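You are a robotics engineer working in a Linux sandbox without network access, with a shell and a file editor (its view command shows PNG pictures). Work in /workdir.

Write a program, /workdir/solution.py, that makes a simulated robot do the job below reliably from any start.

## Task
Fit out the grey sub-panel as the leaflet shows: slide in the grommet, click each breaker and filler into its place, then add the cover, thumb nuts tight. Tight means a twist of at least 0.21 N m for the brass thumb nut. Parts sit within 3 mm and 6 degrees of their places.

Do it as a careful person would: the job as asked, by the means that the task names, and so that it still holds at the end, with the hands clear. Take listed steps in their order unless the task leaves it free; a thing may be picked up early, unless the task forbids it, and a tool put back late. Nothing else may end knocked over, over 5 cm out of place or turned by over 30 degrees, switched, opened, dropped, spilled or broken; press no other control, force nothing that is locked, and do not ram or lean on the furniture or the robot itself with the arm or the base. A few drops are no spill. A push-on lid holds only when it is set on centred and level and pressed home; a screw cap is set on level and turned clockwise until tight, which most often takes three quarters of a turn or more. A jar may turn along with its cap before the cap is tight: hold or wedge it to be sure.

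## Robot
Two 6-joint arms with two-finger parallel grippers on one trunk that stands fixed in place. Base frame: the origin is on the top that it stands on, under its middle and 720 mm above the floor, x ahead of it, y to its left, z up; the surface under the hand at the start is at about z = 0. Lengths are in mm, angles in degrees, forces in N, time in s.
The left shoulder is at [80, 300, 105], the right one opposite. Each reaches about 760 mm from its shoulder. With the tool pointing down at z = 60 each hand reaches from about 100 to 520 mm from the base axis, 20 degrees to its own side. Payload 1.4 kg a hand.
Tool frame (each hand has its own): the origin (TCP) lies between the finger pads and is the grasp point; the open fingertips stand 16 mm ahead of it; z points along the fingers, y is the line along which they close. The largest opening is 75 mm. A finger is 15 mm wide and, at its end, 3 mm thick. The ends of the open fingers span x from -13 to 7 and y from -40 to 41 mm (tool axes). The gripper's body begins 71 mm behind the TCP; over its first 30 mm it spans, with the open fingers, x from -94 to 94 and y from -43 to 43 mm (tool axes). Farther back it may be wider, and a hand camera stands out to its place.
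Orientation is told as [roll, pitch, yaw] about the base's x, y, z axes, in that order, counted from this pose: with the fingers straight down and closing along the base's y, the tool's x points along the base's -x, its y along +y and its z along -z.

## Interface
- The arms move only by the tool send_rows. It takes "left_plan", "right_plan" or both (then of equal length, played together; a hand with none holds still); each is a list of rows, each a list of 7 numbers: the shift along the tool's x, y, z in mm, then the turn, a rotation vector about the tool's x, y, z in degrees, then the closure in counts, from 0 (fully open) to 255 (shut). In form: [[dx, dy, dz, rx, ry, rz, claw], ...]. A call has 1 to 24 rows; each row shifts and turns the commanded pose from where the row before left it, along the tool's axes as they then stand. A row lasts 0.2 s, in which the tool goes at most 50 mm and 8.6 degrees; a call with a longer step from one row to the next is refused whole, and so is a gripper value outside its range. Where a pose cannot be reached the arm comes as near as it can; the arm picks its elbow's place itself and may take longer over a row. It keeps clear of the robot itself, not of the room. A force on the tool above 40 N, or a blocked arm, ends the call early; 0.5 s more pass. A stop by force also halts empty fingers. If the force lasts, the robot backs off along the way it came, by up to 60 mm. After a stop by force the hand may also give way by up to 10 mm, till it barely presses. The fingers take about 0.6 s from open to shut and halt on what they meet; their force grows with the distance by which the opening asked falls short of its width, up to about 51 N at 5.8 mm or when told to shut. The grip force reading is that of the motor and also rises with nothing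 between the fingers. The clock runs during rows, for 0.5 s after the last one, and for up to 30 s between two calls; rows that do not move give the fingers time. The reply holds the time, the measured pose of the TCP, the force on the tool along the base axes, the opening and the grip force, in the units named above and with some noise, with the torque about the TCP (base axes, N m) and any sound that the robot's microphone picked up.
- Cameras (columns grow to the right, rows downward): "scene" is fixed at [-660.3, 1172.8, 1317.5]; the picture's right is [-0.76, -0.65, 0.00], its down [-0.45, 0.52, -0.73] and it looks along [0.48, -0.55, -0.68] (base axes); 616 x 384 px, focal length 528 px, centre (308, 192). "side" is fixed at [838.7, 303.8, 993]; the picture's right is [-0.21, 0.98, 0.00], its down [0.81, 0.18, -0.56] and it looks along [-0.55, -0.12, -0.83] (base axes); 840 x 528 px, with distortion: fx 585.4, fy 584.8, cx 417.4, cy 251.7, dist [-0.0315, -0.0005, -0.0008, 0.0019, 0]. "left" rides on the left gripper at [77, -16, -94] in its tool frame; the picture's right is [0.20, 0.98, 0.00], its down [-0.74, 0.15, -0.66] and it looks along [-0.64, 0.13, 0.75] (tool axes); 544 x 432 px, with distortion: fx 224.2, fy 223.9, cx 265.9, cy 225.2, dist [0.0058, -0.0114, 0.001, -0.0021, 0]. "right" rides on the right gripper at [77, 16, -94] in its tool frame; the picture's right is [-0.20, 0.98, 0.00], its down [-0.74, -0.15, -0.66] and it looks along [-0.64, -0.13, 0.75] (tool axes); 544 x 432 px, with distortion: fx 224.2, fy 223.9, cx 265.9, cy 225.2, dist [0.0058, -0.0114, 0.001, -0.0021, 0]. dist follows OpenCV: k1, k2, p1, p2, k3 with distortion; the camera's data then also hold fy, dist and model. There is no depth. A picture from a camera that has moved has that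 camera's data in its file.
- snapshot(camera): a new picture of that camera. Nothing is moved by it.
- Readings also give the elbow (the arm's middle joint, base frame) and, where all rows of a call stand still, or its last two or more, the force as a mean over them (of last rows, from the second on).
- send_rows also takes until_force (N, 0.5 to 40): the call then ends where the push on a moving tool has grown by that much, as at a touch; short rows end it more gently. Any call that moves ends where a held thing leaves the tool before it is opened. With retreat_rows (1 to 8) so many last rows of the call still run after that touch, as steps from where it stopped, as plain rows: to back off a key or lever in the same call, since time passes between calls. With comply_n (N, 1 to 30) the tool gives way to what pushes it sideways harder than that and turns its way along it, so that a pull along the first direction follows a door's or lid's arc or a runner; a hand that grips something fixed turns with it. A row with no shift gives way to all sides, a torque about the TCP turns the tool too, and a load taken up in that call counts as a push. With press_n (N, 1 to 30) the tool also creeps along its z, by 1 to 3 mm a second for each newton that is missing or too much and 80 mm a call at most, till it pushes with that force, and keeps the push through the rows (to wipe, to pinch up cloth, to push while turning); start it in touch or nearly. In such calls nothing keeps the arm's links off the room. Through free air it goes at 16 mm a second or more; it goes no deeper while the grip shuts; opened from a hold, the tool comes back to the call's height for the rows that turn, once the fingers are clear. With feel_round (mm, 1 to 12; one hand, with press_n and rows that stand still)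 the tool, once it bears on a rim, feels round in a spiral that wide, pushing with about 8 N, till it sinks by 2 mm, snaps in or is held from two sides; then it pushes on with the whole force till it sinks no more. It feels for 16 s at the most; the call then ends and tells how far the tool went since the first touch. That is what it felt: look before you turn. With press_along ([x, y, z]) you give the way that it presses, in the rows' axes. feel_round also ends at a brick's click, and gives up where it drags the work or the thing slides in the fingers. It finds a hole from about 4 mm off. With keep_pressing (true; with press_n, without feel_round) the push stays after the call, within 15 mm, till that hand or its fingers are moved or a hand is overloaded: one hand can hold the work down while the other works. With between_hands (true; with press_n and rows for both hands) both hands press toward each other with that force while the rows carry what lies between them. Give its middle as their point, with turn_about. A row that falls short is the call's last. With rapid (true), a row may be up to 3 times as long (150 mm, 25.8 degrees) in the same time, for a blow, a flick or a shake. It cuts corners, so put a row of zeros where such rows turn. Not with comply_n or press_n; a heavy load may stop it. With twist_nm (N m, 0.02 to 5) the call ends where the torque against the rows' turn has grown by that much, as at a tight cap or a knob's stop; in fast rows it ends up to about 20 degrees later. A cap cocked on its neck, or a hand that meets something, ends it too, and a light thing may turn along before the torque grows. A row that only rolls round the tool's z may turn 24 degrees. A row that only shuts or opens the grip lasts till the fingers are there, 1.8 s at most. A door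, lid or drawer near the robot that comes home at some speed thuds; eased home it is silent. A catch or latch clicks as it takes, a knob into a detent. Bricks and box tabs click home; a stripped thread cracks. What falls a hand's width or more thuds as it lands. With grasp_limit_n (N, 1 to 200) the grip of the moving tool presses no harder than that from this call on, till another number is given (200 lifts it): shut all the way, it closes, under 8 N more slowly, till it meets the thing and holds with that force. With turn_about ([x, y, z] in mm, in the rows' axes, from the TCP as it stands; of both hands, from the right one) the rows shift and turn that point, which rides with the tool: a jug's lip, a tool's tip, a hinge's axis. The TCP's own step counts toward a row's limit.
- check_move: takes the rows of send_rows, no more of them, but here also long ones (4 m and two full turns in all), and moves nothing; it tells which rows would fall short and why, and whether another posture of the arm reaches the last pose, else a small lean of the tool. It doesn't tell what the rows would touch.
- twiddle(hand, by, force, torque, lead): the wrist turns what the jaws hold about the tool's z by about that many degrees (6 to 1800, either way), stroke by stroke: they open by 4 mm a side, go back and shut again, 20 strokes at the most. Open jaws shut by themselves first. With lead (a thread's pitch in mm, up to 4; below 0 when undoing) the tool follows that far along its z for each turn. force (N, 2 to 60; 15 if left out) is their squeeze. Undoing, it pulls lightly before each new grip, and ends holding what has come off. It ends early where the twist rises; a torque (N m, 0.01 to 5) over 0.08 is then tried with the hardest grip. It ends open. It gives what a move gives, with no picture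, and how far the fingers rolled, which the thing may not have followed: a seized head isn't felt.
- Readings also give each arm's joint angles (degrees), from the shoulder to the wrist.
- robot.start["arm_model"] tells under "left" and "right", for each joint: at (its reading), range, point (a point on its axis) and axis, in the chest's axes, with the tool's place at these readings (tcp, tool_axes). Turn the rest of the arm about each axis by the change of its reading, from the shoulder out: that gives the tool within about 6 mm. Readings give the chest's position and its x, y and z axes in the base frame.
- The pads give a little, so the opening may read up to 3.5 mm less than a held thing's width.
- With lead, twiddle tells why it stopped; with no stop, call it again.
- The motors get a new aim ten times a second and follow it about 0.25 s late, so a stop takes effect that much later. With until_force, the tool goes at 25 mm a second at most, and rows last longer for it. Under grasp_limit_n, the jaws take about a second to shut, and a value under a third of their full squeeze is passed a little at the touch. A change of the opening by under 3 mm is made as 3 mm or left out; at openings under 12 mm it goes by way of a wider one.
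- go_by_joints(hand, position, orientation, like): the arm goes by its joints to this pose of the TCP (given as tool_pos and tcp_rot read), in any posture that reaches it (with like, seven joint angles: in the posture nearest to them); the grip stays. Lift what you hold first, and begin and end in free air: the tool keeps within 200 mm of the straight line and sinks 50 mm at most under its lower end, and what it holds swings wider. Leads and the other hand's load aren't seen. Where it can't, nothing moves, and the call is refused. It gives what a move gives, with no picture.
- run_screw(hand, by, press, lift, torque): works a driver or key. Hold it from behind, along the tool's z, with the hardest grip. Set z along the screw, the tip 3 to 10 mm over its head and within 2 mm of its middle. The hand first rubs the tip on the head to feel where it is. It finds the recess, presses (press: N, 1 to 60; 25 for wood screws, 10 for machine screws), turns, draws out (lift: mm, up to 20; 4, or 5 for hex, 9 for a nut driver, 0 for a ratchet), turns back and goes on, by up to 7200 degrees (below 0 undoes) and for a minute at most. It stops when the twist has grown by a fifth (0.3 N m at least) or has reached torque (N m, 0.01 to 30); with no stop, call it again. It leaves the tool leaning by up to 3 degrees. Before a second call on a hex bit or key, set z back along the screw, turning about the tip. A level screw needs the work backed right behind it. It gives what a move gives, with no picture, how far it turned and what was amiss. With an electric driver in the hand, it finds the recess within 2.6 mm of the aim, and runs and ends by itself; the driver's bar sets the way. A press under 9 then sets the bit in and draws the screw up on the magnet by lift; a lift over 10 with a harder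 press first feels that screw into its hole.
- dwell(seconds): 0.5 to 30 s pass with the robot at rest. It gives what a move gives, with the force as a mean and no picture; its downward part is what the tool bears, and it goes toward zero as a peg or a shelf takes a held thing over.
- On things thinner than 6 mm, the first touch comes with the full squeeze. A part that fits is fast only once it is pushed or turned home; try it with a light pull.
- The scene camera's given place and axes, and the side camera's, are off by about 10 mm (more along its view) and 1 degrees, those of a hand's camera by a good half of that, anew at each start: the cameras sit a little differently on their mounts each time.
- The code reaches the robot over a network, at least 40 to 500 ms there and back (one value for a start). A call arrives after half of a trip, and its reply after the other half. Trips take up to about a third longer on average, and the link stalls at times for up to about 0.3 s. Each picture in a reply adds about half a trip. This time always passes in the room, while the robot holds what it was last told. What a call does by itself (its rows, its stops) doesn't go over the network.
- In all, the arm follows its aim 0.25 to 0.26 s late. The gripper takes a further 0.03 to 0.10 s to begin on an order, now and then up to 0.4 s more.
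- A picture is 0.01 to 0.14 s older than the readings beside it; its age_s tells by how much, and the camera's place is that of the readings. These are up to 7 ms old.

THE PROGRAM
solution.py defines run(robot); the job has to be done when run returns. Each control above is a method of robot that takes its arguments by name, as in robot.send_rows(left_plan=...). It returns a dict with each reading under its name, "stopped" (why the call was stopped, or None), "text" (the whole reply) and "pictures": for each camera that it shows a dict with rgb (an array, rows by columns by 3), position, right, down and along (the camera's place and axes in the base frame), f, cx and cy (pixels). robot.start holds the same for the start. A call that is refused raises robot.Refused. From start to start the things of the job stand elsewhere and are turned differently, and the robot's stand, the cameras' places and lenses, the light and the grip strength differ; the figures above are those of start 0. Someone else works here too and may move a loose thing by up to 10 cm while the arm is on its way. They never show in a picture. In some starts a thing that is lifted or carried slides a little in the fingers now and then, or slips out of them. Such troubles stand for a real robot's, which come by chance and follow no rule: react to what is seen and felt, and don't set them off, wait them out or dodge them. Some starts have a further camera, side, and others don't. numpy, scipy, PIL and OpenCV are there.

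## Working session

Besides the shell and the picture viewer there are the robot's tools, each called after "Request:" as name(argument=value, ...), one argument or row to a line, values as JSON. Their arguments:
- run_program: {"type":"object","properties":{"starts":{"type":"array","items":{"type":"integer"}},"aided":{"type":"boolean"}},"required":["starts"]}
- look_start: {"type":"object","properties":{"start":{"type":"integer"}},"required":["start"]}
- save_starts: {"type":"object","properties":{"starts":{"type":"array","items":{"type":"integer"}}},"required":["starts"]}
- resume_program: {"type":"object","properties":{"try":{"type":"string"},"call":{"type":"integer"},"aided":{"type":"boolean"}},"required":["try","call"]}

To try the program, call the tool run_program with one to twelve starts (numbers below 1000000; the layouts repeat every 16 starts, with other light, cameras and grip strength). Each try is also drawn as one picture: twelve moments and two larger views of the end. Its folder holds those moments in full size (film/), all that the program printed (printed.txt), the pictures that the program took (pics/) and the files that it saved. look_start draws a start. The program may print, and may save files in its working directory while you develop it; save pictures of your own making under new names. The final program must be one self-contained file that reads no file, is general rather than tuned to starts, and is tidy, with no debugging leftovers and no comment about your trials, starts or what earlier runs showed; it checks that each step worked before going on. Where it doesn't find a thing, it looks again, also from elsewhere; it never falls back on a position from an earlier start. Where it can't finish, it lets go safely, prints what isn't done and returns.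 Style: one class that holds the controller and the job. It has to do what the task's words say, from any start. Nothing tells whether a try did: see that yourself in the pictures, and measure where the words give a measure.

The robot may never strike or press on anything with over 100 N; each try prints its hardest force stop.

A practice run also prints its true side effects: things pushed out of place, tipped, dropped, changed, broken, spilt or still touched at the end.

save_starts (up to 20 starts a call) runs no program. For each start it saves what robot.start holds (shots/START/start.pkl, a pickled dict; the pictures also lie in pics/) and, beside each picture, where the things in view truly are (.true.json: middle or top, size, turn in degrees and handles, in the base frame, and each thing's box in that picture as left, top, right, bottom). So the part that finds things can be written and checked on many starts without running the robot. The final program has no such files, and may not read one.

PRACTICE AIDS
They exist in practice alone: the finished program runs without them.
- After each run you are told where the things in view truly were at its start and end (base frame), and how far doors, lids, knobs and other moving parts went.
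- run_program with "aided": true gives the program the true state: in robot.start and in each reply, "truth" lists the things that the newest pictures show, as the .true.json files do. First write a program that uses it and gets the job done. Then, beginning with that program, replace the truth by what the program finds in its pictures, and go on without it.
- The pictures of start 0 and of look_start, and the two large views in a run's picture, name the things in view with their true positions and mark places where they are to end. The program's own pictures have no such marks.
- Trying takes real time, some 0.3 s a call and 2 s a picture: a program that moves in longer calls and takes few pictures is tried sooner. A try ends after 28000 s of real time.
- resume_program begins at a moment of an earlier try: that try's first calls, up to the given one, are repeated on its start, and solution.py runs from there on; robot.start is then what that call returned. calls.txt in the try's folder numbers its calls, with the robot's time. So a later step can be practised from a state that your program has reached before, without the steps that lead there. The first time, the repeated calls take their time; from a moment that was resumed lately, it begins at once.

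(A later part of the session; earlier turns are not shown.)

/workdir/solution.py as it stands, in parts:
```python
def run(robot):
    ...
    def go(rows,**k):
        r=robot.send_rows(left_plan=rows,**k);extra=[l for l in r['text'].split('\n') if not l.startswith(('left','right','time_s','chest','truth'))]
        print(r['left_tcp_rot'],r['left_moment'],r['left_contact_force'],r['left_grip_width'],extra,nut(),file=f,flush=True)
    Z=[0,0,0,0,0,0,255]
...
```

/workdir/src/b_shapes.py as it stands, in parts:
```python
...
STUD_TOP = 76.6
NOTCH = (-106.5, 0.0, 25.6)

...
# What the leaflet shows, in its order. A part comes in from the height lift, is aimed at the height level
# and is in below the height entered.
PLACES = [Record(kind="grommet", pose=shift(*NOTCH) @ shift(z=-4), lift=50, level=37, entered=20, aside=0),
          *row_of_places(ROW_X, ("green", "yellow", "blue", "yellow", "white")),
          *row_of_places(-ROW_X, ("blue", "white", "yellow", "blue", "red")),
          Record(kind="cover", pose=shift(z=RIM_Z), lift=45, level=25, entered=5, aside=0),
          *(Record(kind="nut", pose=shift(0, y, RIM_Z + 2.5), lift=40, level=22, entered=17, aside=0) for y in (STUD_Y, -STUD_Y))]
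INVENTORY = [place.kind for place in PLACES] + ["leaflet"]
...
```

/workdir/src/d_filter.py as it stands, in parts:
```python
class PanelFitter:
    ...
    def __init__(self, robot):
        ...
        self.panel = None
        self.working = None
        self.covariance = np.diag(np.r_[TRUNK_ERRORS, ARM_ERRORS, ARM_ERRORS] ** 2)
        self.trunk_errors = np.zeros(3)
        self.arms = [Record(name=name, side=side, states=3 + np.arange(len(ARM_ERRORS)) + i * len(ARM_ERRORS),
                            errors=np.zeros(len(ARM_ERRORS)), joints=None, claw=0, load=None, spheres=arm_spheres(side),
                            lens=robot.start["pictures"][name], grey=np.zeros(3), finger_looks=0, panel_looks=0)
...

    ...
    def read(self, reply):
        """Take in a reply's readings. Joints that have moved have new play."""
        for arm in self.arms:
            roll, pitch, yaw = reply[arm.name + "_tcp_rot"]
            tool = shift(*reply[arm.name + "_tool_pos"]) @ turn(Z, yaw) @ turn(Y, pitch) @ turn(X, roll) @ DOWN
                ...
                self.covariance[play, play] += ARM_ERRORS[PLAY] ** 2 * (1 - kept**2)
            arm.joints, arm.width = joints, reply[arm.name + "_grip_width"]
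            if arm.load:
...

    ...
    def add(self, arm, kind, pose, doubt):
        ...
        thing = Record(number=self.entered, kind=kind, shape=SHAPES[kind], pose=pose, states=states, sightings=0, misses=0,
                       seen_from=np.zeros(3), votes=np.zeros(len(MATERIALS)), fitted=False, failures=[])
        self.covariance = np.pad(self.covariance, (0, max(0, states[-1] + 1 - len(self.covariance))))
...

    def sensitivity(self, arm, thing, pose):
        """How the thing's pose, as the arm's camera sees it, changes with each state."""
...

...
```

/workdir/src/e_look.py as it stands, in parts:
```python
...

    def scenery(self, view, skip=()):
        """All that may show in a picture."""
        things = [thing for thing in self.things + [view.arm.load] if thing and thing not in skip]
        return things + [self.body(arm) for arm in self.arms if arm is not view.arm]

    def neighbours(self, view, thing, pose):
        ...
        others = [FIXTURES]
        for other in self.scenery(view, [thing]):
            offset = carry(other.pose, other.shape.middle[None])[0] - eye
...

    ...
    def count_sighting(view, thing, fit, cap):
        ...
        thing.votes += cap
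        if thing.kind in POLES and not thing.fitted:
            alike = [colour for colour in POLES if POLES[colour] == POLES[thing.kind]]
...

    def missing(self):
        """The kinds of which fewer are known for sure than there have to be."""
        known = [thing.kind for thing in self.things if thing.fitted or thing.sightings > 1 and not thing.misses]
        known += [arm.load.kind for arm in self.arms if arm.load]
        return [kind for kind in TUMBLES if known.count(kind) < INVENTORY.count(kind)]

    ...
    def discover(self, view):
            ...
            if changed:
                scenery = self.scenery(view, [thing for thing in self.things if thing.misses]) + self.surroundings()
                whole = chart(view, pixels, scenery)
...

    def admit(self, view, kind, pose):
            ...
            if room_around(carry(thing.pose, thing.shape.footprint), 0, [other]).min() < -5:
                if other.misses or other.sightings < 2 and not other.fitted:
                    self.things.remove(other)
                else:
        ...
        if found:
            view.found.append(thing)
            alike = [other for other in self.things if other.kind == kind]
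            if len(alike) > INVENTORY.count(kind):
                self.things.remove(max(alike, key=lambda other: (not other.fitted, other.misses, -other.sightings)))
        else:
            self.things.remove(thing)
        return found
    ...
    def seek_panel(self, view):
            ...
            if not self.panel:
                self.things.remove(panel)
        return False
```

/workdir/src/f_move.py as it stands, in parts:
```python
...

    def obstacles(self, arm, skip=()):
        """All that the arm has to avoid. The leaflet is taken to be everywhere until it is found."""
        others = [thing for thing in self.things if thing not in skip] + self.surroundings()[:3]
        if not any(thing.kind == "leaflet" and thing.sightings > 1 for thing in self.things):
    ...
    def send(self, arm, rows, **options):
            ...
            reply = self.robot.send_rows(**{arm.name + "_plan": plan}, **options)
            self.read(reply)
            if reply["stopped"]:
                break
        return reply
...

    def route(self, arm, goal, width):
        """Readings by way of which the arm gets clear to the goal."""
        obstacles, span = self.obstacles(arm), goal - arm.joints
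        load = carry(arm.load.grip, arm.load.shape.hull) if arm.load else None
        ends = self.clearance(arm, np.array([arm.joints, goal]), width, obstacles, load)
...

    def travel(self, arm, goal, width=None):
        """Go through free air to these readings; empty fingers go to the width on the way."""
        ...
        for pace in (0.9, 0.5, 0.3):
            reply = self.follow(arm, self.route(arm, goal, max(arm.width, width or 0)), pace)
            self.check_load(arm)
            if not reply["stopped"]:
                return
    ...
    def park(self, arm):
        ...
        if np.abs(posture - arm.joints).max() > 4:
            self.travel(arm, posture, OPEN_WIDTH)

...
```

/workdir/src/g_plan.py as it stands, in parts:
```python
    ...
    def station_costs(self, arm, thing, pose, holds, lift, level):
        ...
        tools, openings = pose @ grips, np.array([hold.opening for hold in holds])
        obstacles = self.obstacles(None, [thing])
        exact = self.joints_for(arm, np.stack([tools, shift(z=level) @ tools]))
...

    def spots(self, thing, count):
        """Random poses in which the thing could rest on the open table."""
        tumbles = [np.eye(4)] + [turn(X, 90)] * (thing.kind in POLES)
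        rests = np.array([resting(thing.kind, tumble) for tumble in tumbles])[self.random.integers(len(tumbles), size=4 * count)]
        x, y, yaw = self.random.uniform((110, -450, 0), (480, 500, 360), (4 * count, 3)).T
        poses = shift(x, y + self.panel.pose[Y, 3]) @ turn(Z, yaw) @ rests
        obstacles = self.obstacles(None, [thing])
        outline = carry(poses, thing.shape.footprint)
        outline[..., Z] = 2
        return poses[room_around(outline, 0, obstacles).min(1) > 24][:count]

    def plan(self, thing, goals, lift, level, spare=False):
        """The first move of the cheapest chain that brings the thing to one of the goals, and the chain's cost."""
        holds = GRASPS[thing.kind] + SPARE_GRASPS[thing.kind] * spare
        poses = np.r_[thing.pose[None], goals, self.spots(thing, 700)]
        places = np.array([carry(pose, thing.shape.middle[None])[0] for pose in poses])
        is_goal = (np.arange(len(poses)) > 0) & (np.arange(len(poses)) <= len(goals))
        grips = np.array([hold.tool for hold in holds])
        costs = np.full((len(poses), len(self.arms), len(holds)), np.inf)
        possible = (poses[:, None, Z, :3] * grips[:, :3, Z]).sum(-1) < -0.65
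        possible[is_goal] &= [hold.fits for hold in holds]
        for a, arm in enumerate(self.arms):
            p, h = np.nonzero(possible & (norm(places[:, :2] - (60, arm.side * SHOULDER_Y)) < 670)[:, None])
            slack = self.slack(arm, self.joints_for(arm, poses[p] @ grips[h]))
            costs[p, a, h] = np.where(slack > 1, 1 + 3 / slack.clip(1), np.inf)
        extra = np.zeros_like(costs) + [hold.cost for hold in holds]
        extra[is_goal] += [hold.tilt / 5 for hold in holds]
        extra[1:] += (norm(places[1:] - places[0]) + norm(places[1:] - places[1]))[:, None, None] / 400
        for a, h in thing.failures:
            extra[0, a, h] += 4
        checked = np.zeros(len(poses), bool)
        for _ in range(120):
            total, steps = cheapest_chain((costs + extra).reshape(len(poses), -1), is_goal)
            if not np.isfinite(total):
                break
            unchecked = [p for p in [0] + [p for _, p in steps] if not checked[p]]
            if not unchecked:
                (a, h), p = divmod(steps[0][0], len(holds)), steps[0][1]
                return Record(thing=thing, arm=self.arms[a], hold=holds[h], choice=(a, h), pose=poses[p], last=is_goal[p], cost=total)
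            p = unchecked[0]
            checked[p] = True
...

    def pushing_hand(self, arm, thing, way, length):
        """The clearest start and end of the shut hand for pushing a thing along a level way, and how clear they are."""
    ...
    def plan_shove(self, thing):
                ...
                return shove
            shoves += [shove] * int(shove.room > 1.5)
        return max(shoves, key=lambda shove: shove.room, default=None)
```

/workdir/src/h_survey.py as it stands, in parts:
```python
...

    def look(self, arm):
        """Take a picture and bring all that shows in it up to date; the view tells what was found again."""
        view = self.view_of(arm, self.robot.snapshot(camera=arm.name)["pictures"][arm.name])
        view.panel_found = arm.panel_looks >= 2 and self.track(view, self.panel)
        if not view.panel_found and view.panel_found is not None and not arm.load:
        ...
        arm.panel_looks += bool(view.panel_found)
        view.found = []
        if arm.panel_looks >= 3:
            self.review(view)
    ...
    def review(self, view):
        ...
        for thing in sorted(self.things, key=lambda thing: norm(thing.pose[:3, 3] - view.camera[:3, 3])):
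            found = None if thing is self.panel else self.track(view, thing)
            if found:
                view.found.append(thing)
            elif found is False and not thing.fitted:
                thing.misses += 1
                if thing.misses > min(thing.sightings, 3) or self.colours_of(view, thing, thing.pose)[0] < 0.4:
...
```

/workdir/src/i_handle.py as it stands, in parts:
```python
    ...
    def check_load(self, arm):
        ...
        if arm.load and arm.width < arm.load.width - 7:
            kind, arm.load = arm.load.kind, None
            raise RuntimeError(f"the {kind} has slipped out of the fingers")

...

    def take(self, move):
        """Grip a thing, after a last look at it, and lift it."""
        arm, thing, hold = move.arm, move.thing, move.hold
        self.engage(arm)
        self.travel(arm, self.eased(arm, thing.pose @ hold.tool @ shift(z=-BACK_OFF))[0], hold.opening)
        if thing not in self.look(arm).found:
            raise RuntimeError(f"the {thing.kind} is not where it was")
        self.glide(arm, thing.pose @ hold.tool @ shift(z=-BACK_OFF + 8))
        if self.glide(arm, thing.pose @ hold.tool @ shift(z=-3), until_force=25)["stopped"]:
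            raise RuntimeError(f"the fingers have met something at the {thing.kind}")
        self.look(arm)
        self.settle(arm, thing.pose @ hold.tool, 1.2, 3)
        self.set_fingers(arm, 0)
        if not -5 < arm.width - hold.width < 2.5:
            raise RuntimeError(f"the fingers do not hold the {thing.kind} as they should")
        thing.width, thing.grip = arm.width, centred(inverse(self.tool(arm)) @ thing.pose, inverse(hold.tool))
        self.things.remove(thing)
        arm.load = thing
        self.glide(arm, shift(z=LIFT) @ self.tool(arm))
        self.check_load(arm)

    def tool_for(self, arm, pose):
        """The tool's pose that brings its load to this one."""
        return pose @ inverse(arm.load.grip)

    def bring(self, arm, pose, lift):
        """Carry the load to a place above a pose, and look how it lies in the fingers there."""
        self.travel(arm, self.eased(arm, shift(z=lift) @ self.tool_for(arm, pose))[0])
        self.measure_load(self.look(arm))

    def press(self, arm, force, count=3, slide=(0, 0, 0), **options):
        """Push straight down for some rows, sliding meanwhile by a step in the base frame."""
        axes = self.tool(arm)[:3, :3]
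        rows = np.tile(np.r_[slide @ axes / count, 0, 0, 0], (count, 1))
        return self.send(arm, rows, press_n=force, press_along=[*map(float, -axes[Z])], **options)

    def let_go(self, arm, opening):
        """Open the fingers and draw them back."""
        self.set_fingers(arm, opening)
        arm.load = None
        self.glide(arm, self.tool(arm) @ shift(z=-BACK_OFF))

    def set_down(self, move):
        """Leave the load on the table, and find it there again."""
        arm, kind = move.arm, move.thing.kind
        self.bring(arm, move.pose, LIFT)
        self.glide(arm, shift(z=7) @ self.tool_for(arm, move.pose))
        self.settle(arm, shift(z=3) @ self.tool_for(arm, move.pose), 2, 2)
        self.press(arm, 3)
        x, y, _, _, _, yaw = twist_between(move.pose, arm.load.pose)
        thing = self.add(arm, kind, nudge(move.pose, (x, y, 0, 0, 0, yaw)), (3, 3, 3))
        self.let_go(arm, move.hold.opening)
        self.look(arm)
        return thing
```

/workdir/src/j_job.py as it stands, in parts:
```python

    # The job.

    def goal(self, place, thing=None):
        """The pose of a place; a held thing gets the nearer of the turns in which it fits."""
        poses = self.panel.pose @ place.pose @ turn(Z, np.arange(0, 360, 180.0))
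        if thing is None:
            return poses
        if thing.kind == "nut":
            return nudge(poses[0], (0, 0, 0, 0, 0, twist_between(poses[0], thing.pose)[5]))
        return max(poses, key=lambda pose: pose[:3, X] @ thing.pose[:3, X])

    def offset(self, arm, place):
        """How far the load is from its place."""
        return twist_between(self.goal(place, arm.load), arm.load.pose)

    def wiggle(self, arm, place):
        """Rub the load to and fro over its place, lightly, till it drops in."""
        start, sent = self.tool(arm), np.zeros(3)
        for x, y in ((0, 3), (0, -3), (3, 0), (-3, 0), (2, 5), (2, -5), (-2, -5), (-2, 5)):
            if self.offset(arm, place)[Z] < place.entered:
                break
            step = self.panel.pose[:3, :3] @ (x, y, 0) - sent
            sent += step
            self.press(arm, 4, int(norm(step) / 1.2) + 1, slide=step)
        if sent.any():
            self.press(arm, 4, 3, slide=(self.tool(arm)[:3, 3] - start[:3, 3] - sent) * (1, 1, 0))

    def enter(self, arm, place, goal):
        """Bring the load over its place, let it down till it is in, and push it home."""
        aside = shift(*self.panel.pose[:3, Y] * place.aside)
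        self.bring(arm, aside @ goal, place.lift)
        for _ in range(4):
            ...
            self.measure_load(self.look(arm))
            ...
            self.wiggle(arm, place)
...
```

```bash
cd /workdir; python3 - <<'E'
from ed import *
sub('src/d_filter.py',(", fitted=False, failures=[])",", failures=[])"),
("        self.working = None\n","        self.working = None\n        self.done = 0\n        self.snaps = 0\n        self.lost_at = None\n"),
('''        """Take in a reply's readings. Joints that have moved have new play."""
''','''        """Take in a reply's readings. Joints that have moved have new play."""
        self.snaps += "snap" in reply.get("text", "")
'''))
sub('src/e_look.py',("if thing.kind in POLES and not thing.fitted:","if thing.kind in POLES:"),
('''        known = [thing.kind for thing in self.things if thing.fitted or thing.sightings > 1 and not thing.misses]
        known += [arm.load.kind for arm in self.arms if arm.load]
''','''        known = [thing.kind for thing in self.things if thing.sightings > 1 and not thing.misses]
        known += [arm.load.kind for arm in self.arms if arm.load] + INVENTORY[:self.done]
'''),
("if other.misses or other.sightings < 2 and not other.fitted:","if other is not self.panel and (other.misses or other.sightings < 2):"),
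('''            if len(alike) > INVENTORY.count(kind):
                self.things.remove(max(alike, key=lambda other: (not other.fitted, other.misses, -other.sightings)))''',
'''            if len(alike) > INVENTORY[self.done:].count(kind):
                self.forget(max(alike, key=lambda other: (other.misses, -other.sightings)))'''),
("self.things.remove(other)","self.forget(other)"),("            self.things.remove(thing)","            self.forget(thing)"),("self.things.remove(panel)","self.forget(panel)"),
("if thing and thing not in skip]","if thing and thing is not skip]"),("def scenery(self, view, skip=()):","def scenery(self, view, skip=None):"),("self.scenery(view, [thing]):","self.scenery(view, thing):"),
("scenery = self.scenery(view, [thing for thing in self.things if thing.misses]) + self.surroundings()","scenery = [thing for thing in self.scenery(view) if not getattr(thing, \"misses\", 0)] + self.surroundings()"))
sub('src/d_filter.py',("    def sensitivity(self","""    def forget(self, thing):
        self.things = [other for other in self.things if other is not thing]

    def sensitivity(self"""))
sub('src/f_move.py',("def obstacles(self, arm, skip=()):","def obstacles(self, arm, skip=None):"),("if thing not in skip]","if thing is not skip]"),
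('''            self.read(reply)
            if reply["stopped"]:''','''            self.read(reply)
            self.check_load(arm)
            if reply["stopped"]:'''),
('''    def route(self, arm, goal, width):
        """Readings by way of which the arm gets clear to the goal."""
        obstacles, span = self.obstacles(arm), goal - arm.joints
''','''    def route(self, arm, goal, width, blind):
        """Readings by way of which the arm gets clear to the goal; blind, it keeps above whatever may lie on the table."""
        obstacles, span = self.obstacles(arm) + [CLUTTER] * blind, goal - arm.joints
'''),
("def travel(self, arm, goal, width=None):","def travel(self, arm, goal, width=None, blind=False):"),
('''max(arm.width, width or 0)), pace)
            self.check_load(arm)
''','''max(arm.width, width or 0), blind), pace)
'''),
("self.travel(arm, posture, OPEN_WIDTH)","self.travel(arm, posture, OPEN_WIDTH, blind=True)"))
open('src/c_sight.py','a').write('''CLUTTER = Record(pose=np.eye(4), shape=shape([("other", about(2000), about(2000), (-100, 55))]))
''')
sub('src/g_plan.py',("self.obstacles(None, [thing])","self.obstacles(None, thing)"))
between('src/g_plan.py','    def spots','    def pushing_hand','''    def spots(self, thing, count):
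        """Random poses in which the thing could rest on the open table."""
        tumbles = [UPRIGHT] + [ON_SIDE] * (thing.kind in POLES or thing.kind == "nut" and thing.pose[Z, Z] < -0.5)
        rests = np.array([resting(thing.kind, tumble) for tumble in tumbles])[self.random.integers(len(tumbles), size=4 * count)]
        x, y, yaw = self.random.uniform((110, -450, 0), (480, 500, 360), (4 * count, 3)).T
        poses = shift(x, y + self.panel.pose[Y, 3]) @ turn(Z, yaw) @ rests
        outline = carry(poses, thing.shape.footprint)
        outline[..., Z] = 2
        clear = room_around(outline, 0, self.obstacles(None, thing)).min(1) > 24
        return poses[clear & (room_around(outline, 15, [self.panel]).min(1) > 30)][:count]

    def plan(self, thing, place, spare=False):
        """The first move of the cheapest chain that brings the thing to its place, or with none out of the way."""
        holds = GRASPS[thing.kind] + SPARE_GRASPS[thing.kind] * spare
        poses = np.concatenate([[thing.pose, *self.goals(place)] if place else [thing.pose], self.spots(thing, 700)])
        middles, numbers = carry(poses, thing.shape.middle[None])[:, 0], np.arange(len(poses))
        is_goal = np.isin(numbers, (1, 2)) if place else norm(middles - middles[0]) > 150
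        is_place = is_goal & bool(place)
        grips = np.array([hold.tool for hold in holds])
        costs = np.full((len(poses), len(self.arms), len(holds)), np.inf)
        possible = (poses[:, None, Z, :3] * grips[:, :3, Z]).sum(-1) < -0.65
        possible[is_place] &= [hold.fits for hold in holds]
        reach = np.where(is_place & (thing.kind == "nut"), 450, 670)
        for a, arm in enumerate(self.arms):
            p, h = np.nonzero(possible & (norm(middles[:, :2] - (60, arm.side * SHOULDER_Y)) < reach)[:, None])
            slack = self.slack(arm, self.joints_for(arm, poses[p] @ grips[h]))
            costs[p, a, h] = np.where(slack > 1, 1 + 3 / slack.clip(1), np.inf)
        extra = np.zeros_like(costs) + [hold.cost for hold in holds]
        extra[is_place] += [hold.tilt / 5 for hold in holds]
        extra[1:] += (norm(middles[1:] - middles[0]) + norm(middles[1:] - middles[1]) * bool(place))[:, None, None] / 400
        for a, h in thing.failures:
            extra[0, a, h:h + 1] += 4
        checked = np.zeros(len(poses), bool)
        for _ in range(120):
            total, steps = cheapest_chain((costs + extra).reshape(len(poses), -1), is_goal)
            if not np.isfinite(total):
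                break
            unchecked = [p for p in [0] + [p for _, p in steps[::-1]] if not checked[p]]
            if not unchecked:
                (a, h), p = divmod(steps[0][0], len(holds)), steps[0][1]
                return Record(thing=thing, arm=self.arms[a], hold=holds[h], choice=(a, h), pose=poses[p], last=is_place[p], cost=total)
            p = unchecked[0]
            checked[p] = True
            for a, arm in enumerate(self.arms):
                left = np.flatnonzero(np.isfinite(costs[p, a]))
                if len(left):
                    heights = (place.lift, place.level) if is_place[p] else (LIFT, 0)
                    costs[p, a, left] = self.station_costs(arm, thing, poses[p], [holds[h] for h in left], *heights)
        return None

    def plan_set_down(self, arm):
        """A spot at which the load can be left as it lies in the fingers."""
        thing = arm.load
        hold = Record(tool=inverse(thing.grip), width=thing.width, opening=min(thing.width + 16, OPEN_WIDTH))
        poses = self.spots(thing, 1500)
        tools = poses @ hold.tool
        good = (tools[:, Z, Z] < -0.5) & (self.slack(arm, self.joints_for(arm, tools)) > 4)
        ways = norm(tools[:, :3, 3] - self.tool(arm)[:3, 3]) + 300 * (1 - poses[:, Z, Z])
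        for pose in poses[good][ways[good].argsort()[:80]]:
            if np.isfinite(self.station_costs(arm, thing, shift(z=3) @ pose, [hold], LIFT, 0)[0]):
                return Record(arm=arm, hold=hold, pose=pose)
        raise RuntimeError(f"there is no spot to leave the {thing.kind}")

''')
sub('src/g_plan.py',("shoves += [shove] * int(shove.room > 1.5)","shoves += [shove] * int(shove.room > 0)"))
sub('src/h_survey.py',("elif found is False and not thing.fitted:","elif found is False:"),("self.things.remove(thing)","self.forget(thing)"),
("self.travel(arm, posture, OPEN_WIDTH)","self.travel(arm, posture, OPEN_WIDTH, blind=True)"),
('''    def look(self, arm):
        """Take a picture and bring all that shows in it up to date; the view tells what was found again."""
        view = self.view_of(arm, self.robot.snapshot(camera=arm.name)["pictures"][arm.name])
''','''    def glance(self, arm):
        return self.view_of(arm, self.robot.snapshot(camera=arm.name)["pictures"][arm.name])

    def look(self, arm):
        """Take a picture and bring all that shows in it up to date."""
        view = self.glance(arm)
'''),
("        view.found = []\n",""),
('''            found = None if thing is self.panel else self.track(view, thing)
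            if found:
                view.found.append(thing)
            elif found is False:
''','''            if thing is not self.panel and self.track(view, thing) is False:
'''))
sub('src/e_look.py',("            view.found.append(thing)\n",""))
sub('src/i_handle.py',("            kind, arm.load = arm.load.kind, None\n","            kind, self.lost_at, arm.load = arm.load.kind, self.tool(arm)[:3, 3], None\n"))
between('src/i_handle.py','    def take(','    def tool_for','''    def take(self, move):
        """Grip a thing, after a last look at it, and lift it."""
        arm, thing, hold = move.arm, move.thing, move.hold
        thing.failures.append(move.choice)
        self.lost_at = thing.pose[:3, 3]
        self.engage(arm)
        self.travel(arm, self.eased(arm, thing.pose @ hold.tool @ shift(z=-BACK_OFF))[0], hold.opening)
        self.look(arm)
        if thing.misses or not any(other is thing for other in self.things):
            raise RuntimeError(f"the {thing.kind} is not where it was")
        self.glide(arm, thing.pose @ hold.tool @ shift(z=-BACK_OFF + 8))
        if self.glide(arm, thing.pose @ hold.tool @ shift(z=-3), until_force=20)["stopped"]:
            self.doubt(thing)
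            raise RuntimeError(f"the fingers have met something at the {thing.kind}")
        self.track(self.glance(arm), thing)
        self.settle(arm, thing.pose @ hold.tool, 1.2, 3)
        self.set_fingers(arm, 0)
        if not -5 < arm.width - hold.width < 2.5:
            self.doubt(thing)
            self.set_fingers(arm, hold.opening)
            raise RuntimeError(f"the fingers do not hold the {thing.kind} as they should")
        thing.width, thing.grip = arm.width, centred(inverse(self.tool(arm)) @ thing.pose, inverse(hold.tool))
        self.forget(thing)
        arm.load = thing
        self.glide(arm, shift(z=LIFT) @ self.tool(arm))

    def doubt(self, thing):
        """A thing may have been moved: it has to be found anew."""
        thing.sightings, thing.misses, self.lost_at = 1, 1, thing.pose[:3, 3]

''')
between('src/i_handle.py','    def bring(','    def press(','''    def bring(self, arm, pose, lift):
        """Carry the load to a place above a pose, and look how it lies in the fingers there."""
        above = self.eased(arm, shift(z=lift) @ self.tool_for(arm, pose))[0]
        if np.isnan(above).any():
            raise RuntimeError(f"the {arm.name} arm cannot reach")
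        self.travel(arm, above)
        self.measure_load(self.look(arm))

    def check_room(self, arm, pose):
        """Raise if the load has slid so that the hand can't leave it at this pose."""
        joints = self.joints_for(arm, self.tool_for(arm, pose)[None])
        if self.slack(arm, joints)[0] < -1 or self.clearance(arm, joints, arm.width + 6, self.obstacles(None))[0] < -2:
            raise RuntimeError(f"the {arm.load.kind} lies badly in the fingers")

''')
between('src/i_handle.py','    def let_go(',None,'''    def let_go(self, arm, opening):
        """Open the fingers and draw them back."""
        arm.load = None
        self.set_fingers(arm, opening)
        self.glide(arm, self.tool(arm) @ shift(z=-BACK_OFF))

    def set_down(self, move):
        """Leave the load on the table, and find it there again."""
        arm, kind = move.arm, move.arm.load.kind
        self.bring(arm, move.pose, LIFT)
        self.check_room(arm, shift(z=3) @ move.pose)
        if self.glide(arm, shift(z=8) @ self.tool_for(arm, move.pose), until_force=15)["stopped"]:
            self.look(arm)
            raise RuntimeError(f"the {kind} has met something on its way down")
        self.settle(arm, shift(z=4) @ self.tool_for(arm, move.pose), 2, 2)
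        self.press(arm, 3, 4)
        x, y, _, _, _, yaw = twist_between(move.pose, arm.load.pose)
        thing = self.add(arm, kind, nudge(move.pose, (x, y, 0, 0, 0, yaw)), (3, 3, 3))
        thing.sightings, thing.votes, self.lost_at = 2, arm.load.votes, thing.pose[:3, 3]
        self.let_go(arm, move.hold.opening)
        self.look(arm)

    def shove(self, move):
        """Push a thing along the table with the shut fingertips."""
        arm, thing, before = move.arm, move.thing, move.thing.pose[:3, 3]
        self.engage(arm)
        self.set_fingers(arm, 0)
        self.travel(arm, self.joints_for(arm, move.start @ shift(z=-BACK_OFF)))
        self.look(arm)
        if thing.misses:
            raise RuntimeError(f"the {thing.kind} is not where it was")
        correction = shift(*thing.pose[:3, 3] - before)
        self.glide(arm, correction @ move.start @ shift(z=-BACK_OFF + 8))
        if not self.glide(arm, correction @ move.start @ shift(z=-3), until_force=15)["stopped"]:
            self.settle(arm, correction @ move.start, 2, 2)
            self.glide(arm, correction @ move.end, until_force=15)
            thing.pose = shift(*(self.tool(arm) - move.end)[:2, 3]) @ move.pose
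        self.doubt(thing)
        self.glide(arm, self.tool(arm) @ shift(z=-BACK_OFF))

    def withdraw(self, arm):
        """Get a hand out of a tight spot: straight up with a load, else back along its fingers."""
        load = carry(arm.load.grip, arm.load.shape.hull) if arm.load else None
        for _ in range(3):
            if self.clearance(arm, arm.joints[None], arm.width, self.things + [CLUTTER] * (not arm.load), load)[0] > 10:
                return
            self.glide(arm, shift(z=25) @ self.tool(arm) if arm.load else self.tool(arm) @ shift(z=-25), until_force=25)
''')
open('src/j_job.py','w').write('''
    # The job.

    def goals(self, place):
        """The two poses in which a part fits its place."""
        return self.panel.pose @ place.pose @ turn(Z, np.array([0, 180]))

    def goal(self, place, thing):
        """The pose in its place that is nearest to the thing's."""
        poses = self.goals(place)
        if thing.kind == "nut":
            return nudge(poses[0], (0, 0, 0, 0, 0, twist_between(poses[0], thing.pose)[5]))
        return max(poses, key=lambda pose: pose[:3, X] @ thing.pose[:3, X])

    def height(self, arm, place):
        """How far the load is above its place."""
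        return (arm.load.pose - self.goal(place, arm.load))[Z, 3]

    def wiggle(self, arm, place):
        """Rub the load to and fro over its place, lightly, till it drops in."""
        start, sent = self.tool(arm), np.zeros(3)
        for x, y in ((0, 3), (0, -3), (3, 0), (-3, 0), (2, 5), (2, -5), (-2, -5), (-2, 5)):
            if self.height(arm, place) < place.entered:
                break
            step = self.panel.pose[:3, :3] @ (x, y, 0) - sent
            sent += step
            self.press(arm, 4, int(norm(step) / 1.2) + 1, slide=step)
        if sent.any():
            self.press(arm, 4, 3, slide=(self.tool(arm)[:3, 3] - start[:3, 3] - sent) * (1, 1, 0))

    def push_home(self, arm, place):
        """Press the load into its place. True if it is home: a breaker by its click, the rest by their height."""
        if place.kind not in POLES:
            if self.height(arm, place) < place.entered and place.kind != "nut":
                self.press(arm, 10, 5)
            return self.height(arm, place) < place.home
        snaps = self.snaps
        for force in (12, 30, 30):
            if self.snaps == snaps:
                self.press(arm, force, 6)
        if self.snaps == snaps and self.height(arm, place) < place.entered:
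            self.glide(arm, shift(z=-8) @ self.tool(arm), 0.1, until_force=12)
        return self.snaps > snaps

    def enter(self, arm, place, goal):
        """Bring the load over its place, let it down till it is in, and push it home."""
        aside = shift(*self.panel.pose[:3, Y] * place.aside)
        self.bring(arm, aside @ goal, place.lift)
        for _ in range(3):
            self.check_room(arm, self.goal(place, arm.load))
            self.glide(arm, aside @ shift(z=place.level + 4) @ self.tool_for(arm, self.goal(place, arm.load)), until_force=15)
            self.measure_load(self.look(arm))
            self.settle(arm, shift(z=place.level) @ self.tool_for(arm, self.goal(place, arm.load)), 1.0, 6)
            self.press(arm, 4, 3 + int(place.level / 3.5))
            self.wiggle(arm, place)
            home = self.push_home(arm, place)
            self.press(arm, 2, 4)
            if home:
                return
            self.glide(arm, shift(z=place.level + 4 - self.height(arm, place)) @ self.tool(arm), until_force=25)
            self.measure_load(self.glance(arm))
        raise RuntimeError(f"the {place.kind} does not go in")

    def stroke(self, arm, place, height):
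        """Readings that turn the hand clockwise on a nut at this height, as far as the wrist allows."""
        tools = self.goals(place)[0] @ shift(z=height) @ turn(Z, np.arange(0, 360, 7.5)) @ GRASPS["nut"][0].tool
        joints = self.joints_for(arm, tools)
        joints = joints[self.slack(arm, joints) > 3]
        joints = joints[np.argsort(-joints[:, 5])]
        joints = joints[self.clearance(arm, joints, 42, self.obstacles(arm)) > 1]
        return max(np.split(joints, np.flatnonzero(np.diff(joints[:, 5]) < -12) + 1), key=len)

    def tighten(self, arm, friction):
        """Turn on in small steps for as long as the nut resists. True once it is tight."""
        most = 0
        for step in range(30):
            if self.slack(arm, arm.joints) < 3 or step > 8 and most < 0.1:
                break
            twist = self.send(arm, [(0, 0, 0, 0, 0, 3), np.zeros(6), np.zeros(6)])[arm.name + "_moment"][Z] - friction
            if min(twist, most + 0.12) > TIGHT:
                return True
            most = max(most, twist)
        return False

    def screw_down(self, arm, place):
        """Run the nut that the hand holds down its stud, stroke by stroke, and tighten it."""
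        height, arm.load, turned, frictions = self.height(arm, place), None, 0, [0.05]
        while turned < 2 * THREAD_TURN:
            way = self.stroke(arm, place, max(height - THREAD_PITCH * turned / 360, 0.5))
            if turned:
                self.set_fingers(arm, 42)
                self.follow(arm, list(way[way[:, 5] > arm.joints[5] + 2][::-1]), 1)
                self.settle(arm, self.links(arm, way[0])[6], 1.5, 2)
                self.set_fingers(arm, 0)
            if not 22 < arm.width < 30:
                raise RuntimeError("the nut is not on its stud")
            start, options = arm.joints[5], {"press_n": 3} if turned < 360 else {}
            reply = self.follow(arm, list(way[way[:, 5] < start - 2]), 1, twist_nm=0.2, **options)
            turned += max(start - arm.joints[5], 30)
            if not reply["stopped"]:
                frictions.append(reply[arm.name + "_moment"][Z])
            elif self.tighten(arm, max(np.median(frictions), 0)):
                return turned
        raise RuntimeError("the nut does not get tight")

    def fit_in(self, move, place):
        """Put the load into its place; from then on it is a part of the panel."""
        arm, thing = move.arm, move.arm.load
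        self.enter(arm, place, move.pose)
        pose = self.goal(place, thing)
        if place.kind == "nut":
            self.screw_down(arm, place)
        self.let_go(arm, move.hold.width + 10)
        self.check_place(self.glance(arm), thing, pose)
        self.panel.shape = shape(self.panel.shape.boxes + placed(inverse(self.panel.pose) @ pose, thing.shape.boxes))
        self.done += 1

    def check_place(self, view, thing, pose):
        pass

    def make_room(self, place, things):
        """No part can be brought to the place as things stand: move one of them, or what crowds it or the place."""
        holds, goals = [hold for hold in GRASPS[place.kind] if hold.fits], self.goals(place)
        costs = [self.station_costs(arm, things[0], goal, holds, place.lift, place.level) for arm in self.arms for goal in goals]
        centres = [thing.pose[:3, 3] for thing in things] if np.isfinite(costs).any() else [goals[0, :3, 3]]
        loose = [(norm(centres - thing.pose[:3, 3]).min() - thing.shape.radius, thing) for thing in self.things if thing.kind in GRASPS]
        for distance, thing in sorted(loose, key=lambda pair: pair[0] * self.random.uniform(0.7, 1.3)):
            if distance < 130:
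                move = not any(thing is other for other in things) and self.plan(thing, None, spare=True)
                if move:
                    self.take(move)
                    return self.set_down(move)
                move = self.plan_shove(thing)
                if move:
                    return self.shove(move)
        raise RuntimeError(f"no way is found to bring a {place.kind} to its place")

    def advance(self, place):
        """One move toward filling a place."""
        self.seek(self.lost_at)
        things = [thing for thing in self.things if thing.kind == place.kind and thing.sightings and not thing.misses]
        if not things:
            self.lost_at = None
            raise RuntimeError(f"no {place.kind} is found")
        moves = [move for thing in things if (move := self.plan(thing, place))]
        moves = moves or [move for thing in things if (move := self.plan(thing, place, spare=True))]
        if not moves:
            return self.make_room(place, things)
        move = min(moves, key=lambda move: move.cost)
        self.take(move)
        return self.fit_in(move, place) if move.last else self.set_down(move)

    def tidy_hands(self):
        """After a trouble, get the working hand into free air and its load onto the table."""
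        arm = self.working
        self.withdraw(arm)
        if arm.load:
            self.measure_load(self.glance(arm))
            self.set_down(self.plan_set_down(arm))

    def fill(self, place):
        """Work on a place till it is filled, getting over the troubles on the way."""
        done, trouble = self.done, None
        for _ in range(16):
            try:
                if trouble:
                    self.tidy_hands()
                trouble = None
                self.advance(place)
            except RuntimeError as error:
                trouble = error
            if self.done > done:
                return
        raise trouble or RuntimeError(f"the {place.kind} does not get to its place")

    def work(self):
        self.find_panel()
        for arm in self.arms:
            self.calibrate(arm)
        for place in PLACES:
            self.fill(place)
        for arm in self.arms:
            self.park(arm)
''')
sub('src/b_shapes.py',('lift=50, level=37, entered=20, aside=0','lift=50, level=37, entered=20, home=2.5, aside=0'),('lift=45, level=25, entered=5, aside=0','lift=45, level=25, entered=5, home=3, aside=0'),
('lift=40, level=22, entered=17, aside=0) for','lift=40, level=22, entered=11, home=11, aside=0)\n            for'),
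('and is in below the height entered.','is in below the height entered, and home below the height home.'),
('NOTCH = (','THREAD_PITCH = 1.0\nTHREAD_TURN = 2160.0\nTIGHT = 0.36\nNOTCH = ('))
E
cat > devbase.py <<'E'


# ---- development only
import pickle,time,os,base64,zlib,traceback
np.set_printoptions(precision=2,suppress=True,linewidth=200)
LOG=open('log.txt','w')
for d in('ck','lk','ov'): os.makedirs(d,exist_ok=True)
def log(*a): print(*a,file=LOG,flush=True)
class Spy:
    def __init__(s,r,n=0): s.r=r;s.n=n;s.start=r.start;s.last=None;s.truth=None;s.Refused=r.Refused;s.t=0
    def __getattr__(s,name):
        f=getattr(s.r,name)
        def g(**k):
            s.n+=1;rep=f(**k);s.last=rep;s.t=rep.get('time_s',s.t)
            if name!='snapshot':
                h='left' if 'left_plan' in k or k.get('hand')=='left' else 'right';o={a:b for a,b in k.items() if 'plan' not in a and a!='press_along'}
                extra=[l for l in rep['text'].split('\n') if not l.startswith(('left','right','time_s','chest','truth'))]
                log('  #%d %s %s %s t%.0f F%s M%s w%.1f'%(s.n,h[0],len(k.get(h+'_plan',[])),o or '',rep['time_s'],rep[h+'_contact_force'],rep[h+'_moment'],rep[h+'_grip_width']),' '.join(extra)[:300])
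            return rep
        return g
def pose6(T): return np.r_[T[:3,3],Rotation.from_matrix(T[:3,:3]).as_euler('xyz',degrees=True)].round()
SKIP=('robot','view')
class Dev(PanelFitter):
    view=None
    def blob(s): return pickle.dumps({k:v for k,v in s.__dict__.items() if k not in SKIP})
    def checkpoint(s,name):
        open('ck/%d.pkl'%s.robot.n,'wb').write(s.blob());log('CK',s.robot.n,name,'t%.0f cpu %.0f'%(s.robot.t,time.process_time()))
    def fit(s,view,thing,*a,**k):
        f=super().fit(view,thing,*a,**k)
        if f and hasattr(thing,'number'): view.dots[thing.number]=(edge_pixels(view,f.edges,f.pose)[1],f.agrees)
        view.last=f;return f
    def track(s,view,thing):
        p=thing.pose;view.last=None;r=super().track(view,thing);f=view.last
        if r is not None and f: view.notes.append('%s%d:%.2f/%.1f%s'%(thing.kind[:3],thing.number,f.share,norm((f.pose-p)[:3,3]),'' if r else '!'))
        return r
    def flush(s):
        view,s.view=s.view,None
        if not view: return
        im=cv2.resize((255*np.clip(view.rgb[:340,:,::-1],0,1)**.8).astype(np.uint8),None,fx=1.5,fy=1.5,interpolation=cv2.INTER_CUBIC)
        for u,ok in view.dots.values():
            for p,w in zip(u,ok): cv2.circle(im,tuple((((p+.5)*1.5-.5)*16).astype(int).tolist()),12,(0,255,0) if w else (0,0,255),-1,cv2.LINE_AA,4)
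        cv2.putText(im,str(view.n),(2,im.shape[0]-6),0,.8,(0,255,255),2);cv2.imwrite('ov/%d.jpg'%view.n,im)
        log('  #%d look %s'%(view.n,view.arm.name[0]),' '.join(view.notes))
    def send(s,*a,**k): s.flush();return super().send(*a,**k)
    def glance(s,arm):
        s.flush();pre=s.blob();v=s.view=super().glance(arm);v.n=s.robot.n;v.dots={};v.notes=[]
        open('lk/%d.pkl'%v.n,'wb').write(zlib.compress(pickle.dumps((pre,arm.name,v.lens,s.robot.last.get('truth'))),1));return v
    def measure_load(s,view):
        g=view.arm.load.grip;t=view.arm.load;f=PanelFitter.fit(s,view,t,t.pose,t.pose,np.eye(6)*1e-4,3);r=super().measure_load(view);w=twist_between(g,t.grip)
        view.notes.append('LOAD %s %.2f>%.2f %s'%(r,f.share if f else 0,view.last.share if view.last else 0,w[[0,2,4]].round(1)));return r
    def take(s,m):
        s.flush();log('TAKE %s%d %s tilt %d w %d at %s -> %s last %s cost %.0f'%(m.thing.kind,m.thing.number,m.arm.name,m.hold.tilt,m.hold.width,pose6(m.thing.pose),pose6(m.pose),m.last,m.cost));return super().take(m)
    def shove(s,m):
        s.flush();log('SHOVE %s%d %s at %s -> %s room %.1f'%(m.thing.kind,m.thing.number,m.arm.name,pose6(m.thing.pose),pose6(m.pose),m.room));return super().shove(m)
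    def glide(s,arm,tool,*a,**k):
        r=super().glide(arm,tool,*a,**k);log('     miss',twist_between(tool,s.tool(arm)).round(1));return r
    def advance(s,place):
        s.flush();s.checkpoint('advance %d %s missing %s'%(s.done,place.kind,s.missing()))
        try: return super().advance(place)
        except RuntimeError as e: s.flush();log('ERR',e);print(s.robot.n,e,end='; ');raise
    def tidy_hands(s):
        s.flush();s.checkpoint('tidy')
        try: return super().tidy_hands()
        except RuntimeError as e: s.flush();log('ERR',e);print(s.robot.n,'tidy:',e,end='; ');raise
    def screw_down(s,arm,place):
        r=super().screw_down(arm,place);log('SCREWED',r);return r
    def check_place(s,view,thing,pose):
        t=Record(kind=thing.kind,shape=thing.shape,pose=pose,number=0);f=s.fit(view,t,pose,pose,np.diag(np.square([3,3,4,3,3,3])));m,cap=s.colours_of(view,t,pose)
        view.notes.append('PLACED %s %s match %.2f'%(thing.kind,f and ('%.2f'%f.share,twist_between(pose,f.pose).round(1)),m));return super().check_place(view,thing,pose)
def begin(robot,state=None,n=0):
    if state is None: return Dev(Spy(robot))
    J=Dev.__new__(Dev);J.__dict__.update(pickle.loads(zlib.decompress(base64.b64decode(state))));J.robot=Spy(robot,n);return J
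def _wrap(name):
    f=getattr(PanelFitter,name)
    def g(s,arm,*a,**k):
        r=f(s,arm,*a,**k)
        if arm.load and arm.load.kind==PLACES[s.done].kind:
            w=twist_between(s.goal(PLACES[s.done],arm.load),arm.load.pose)
            if abs(w[:2]).max()<20: log('     == '+name,w.round(1))
        return r
    setattr(Dev,name,g)
for _n in('settle','press'): _wrap(_n)
E
cat > x4.py <<'E'
def run(robot):
    J=begin(robot,STATE,CALL)
    try:
        if not STATE: J.work()
        else:
            if any(a.load for a in J.arms) or TIDY: J.tidy_hands()
            for place in PLACES[J.done:]: J.fill(place)
            for arm in J.arms: J.park(arm)
    except Exception: J.flush();log(traceback.format_exc());print('FAILED',end=' ')
    print('done',J.done,'calls',J.robot.n,'cpu %.0f'%time.process_time())
TIDY=False
E
python3 build.py x4.py; python3 -m pyflakes solution.py 2>/dev/null | head; python3 -c "import ast;ast.parse(open('solution.py').read())"; grep -n "found\b" src/*.py | grep -v panel_found
```

```text
src/e_look.py:164:        found = self.track(view, thing) and thing.sightings > 0
src/e_look.py:166:        for other in [other for other in self.things if found and other is not thing]:
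src/e_look.py:171:                    found = False
src/e_look.py:172:        if found:
src/e_look.py:178:        return found
src/f_move.py:5:        """All that the arm has to avoid. The leaflet is taken to be everywhere until it is found."""
src/h_survey.py:67:            raise RuntimeError("the panel is not found")
src/i_handle.py:57:        """A thing may have been moved: it has to be found anew."""
src/j_job.py:136:        raise RuntimeError(f"no way is found to bring a {place.kind} to its place")
src/j_job.py:144:            raise RuntimeError(f"no {place.kind} is found")
```

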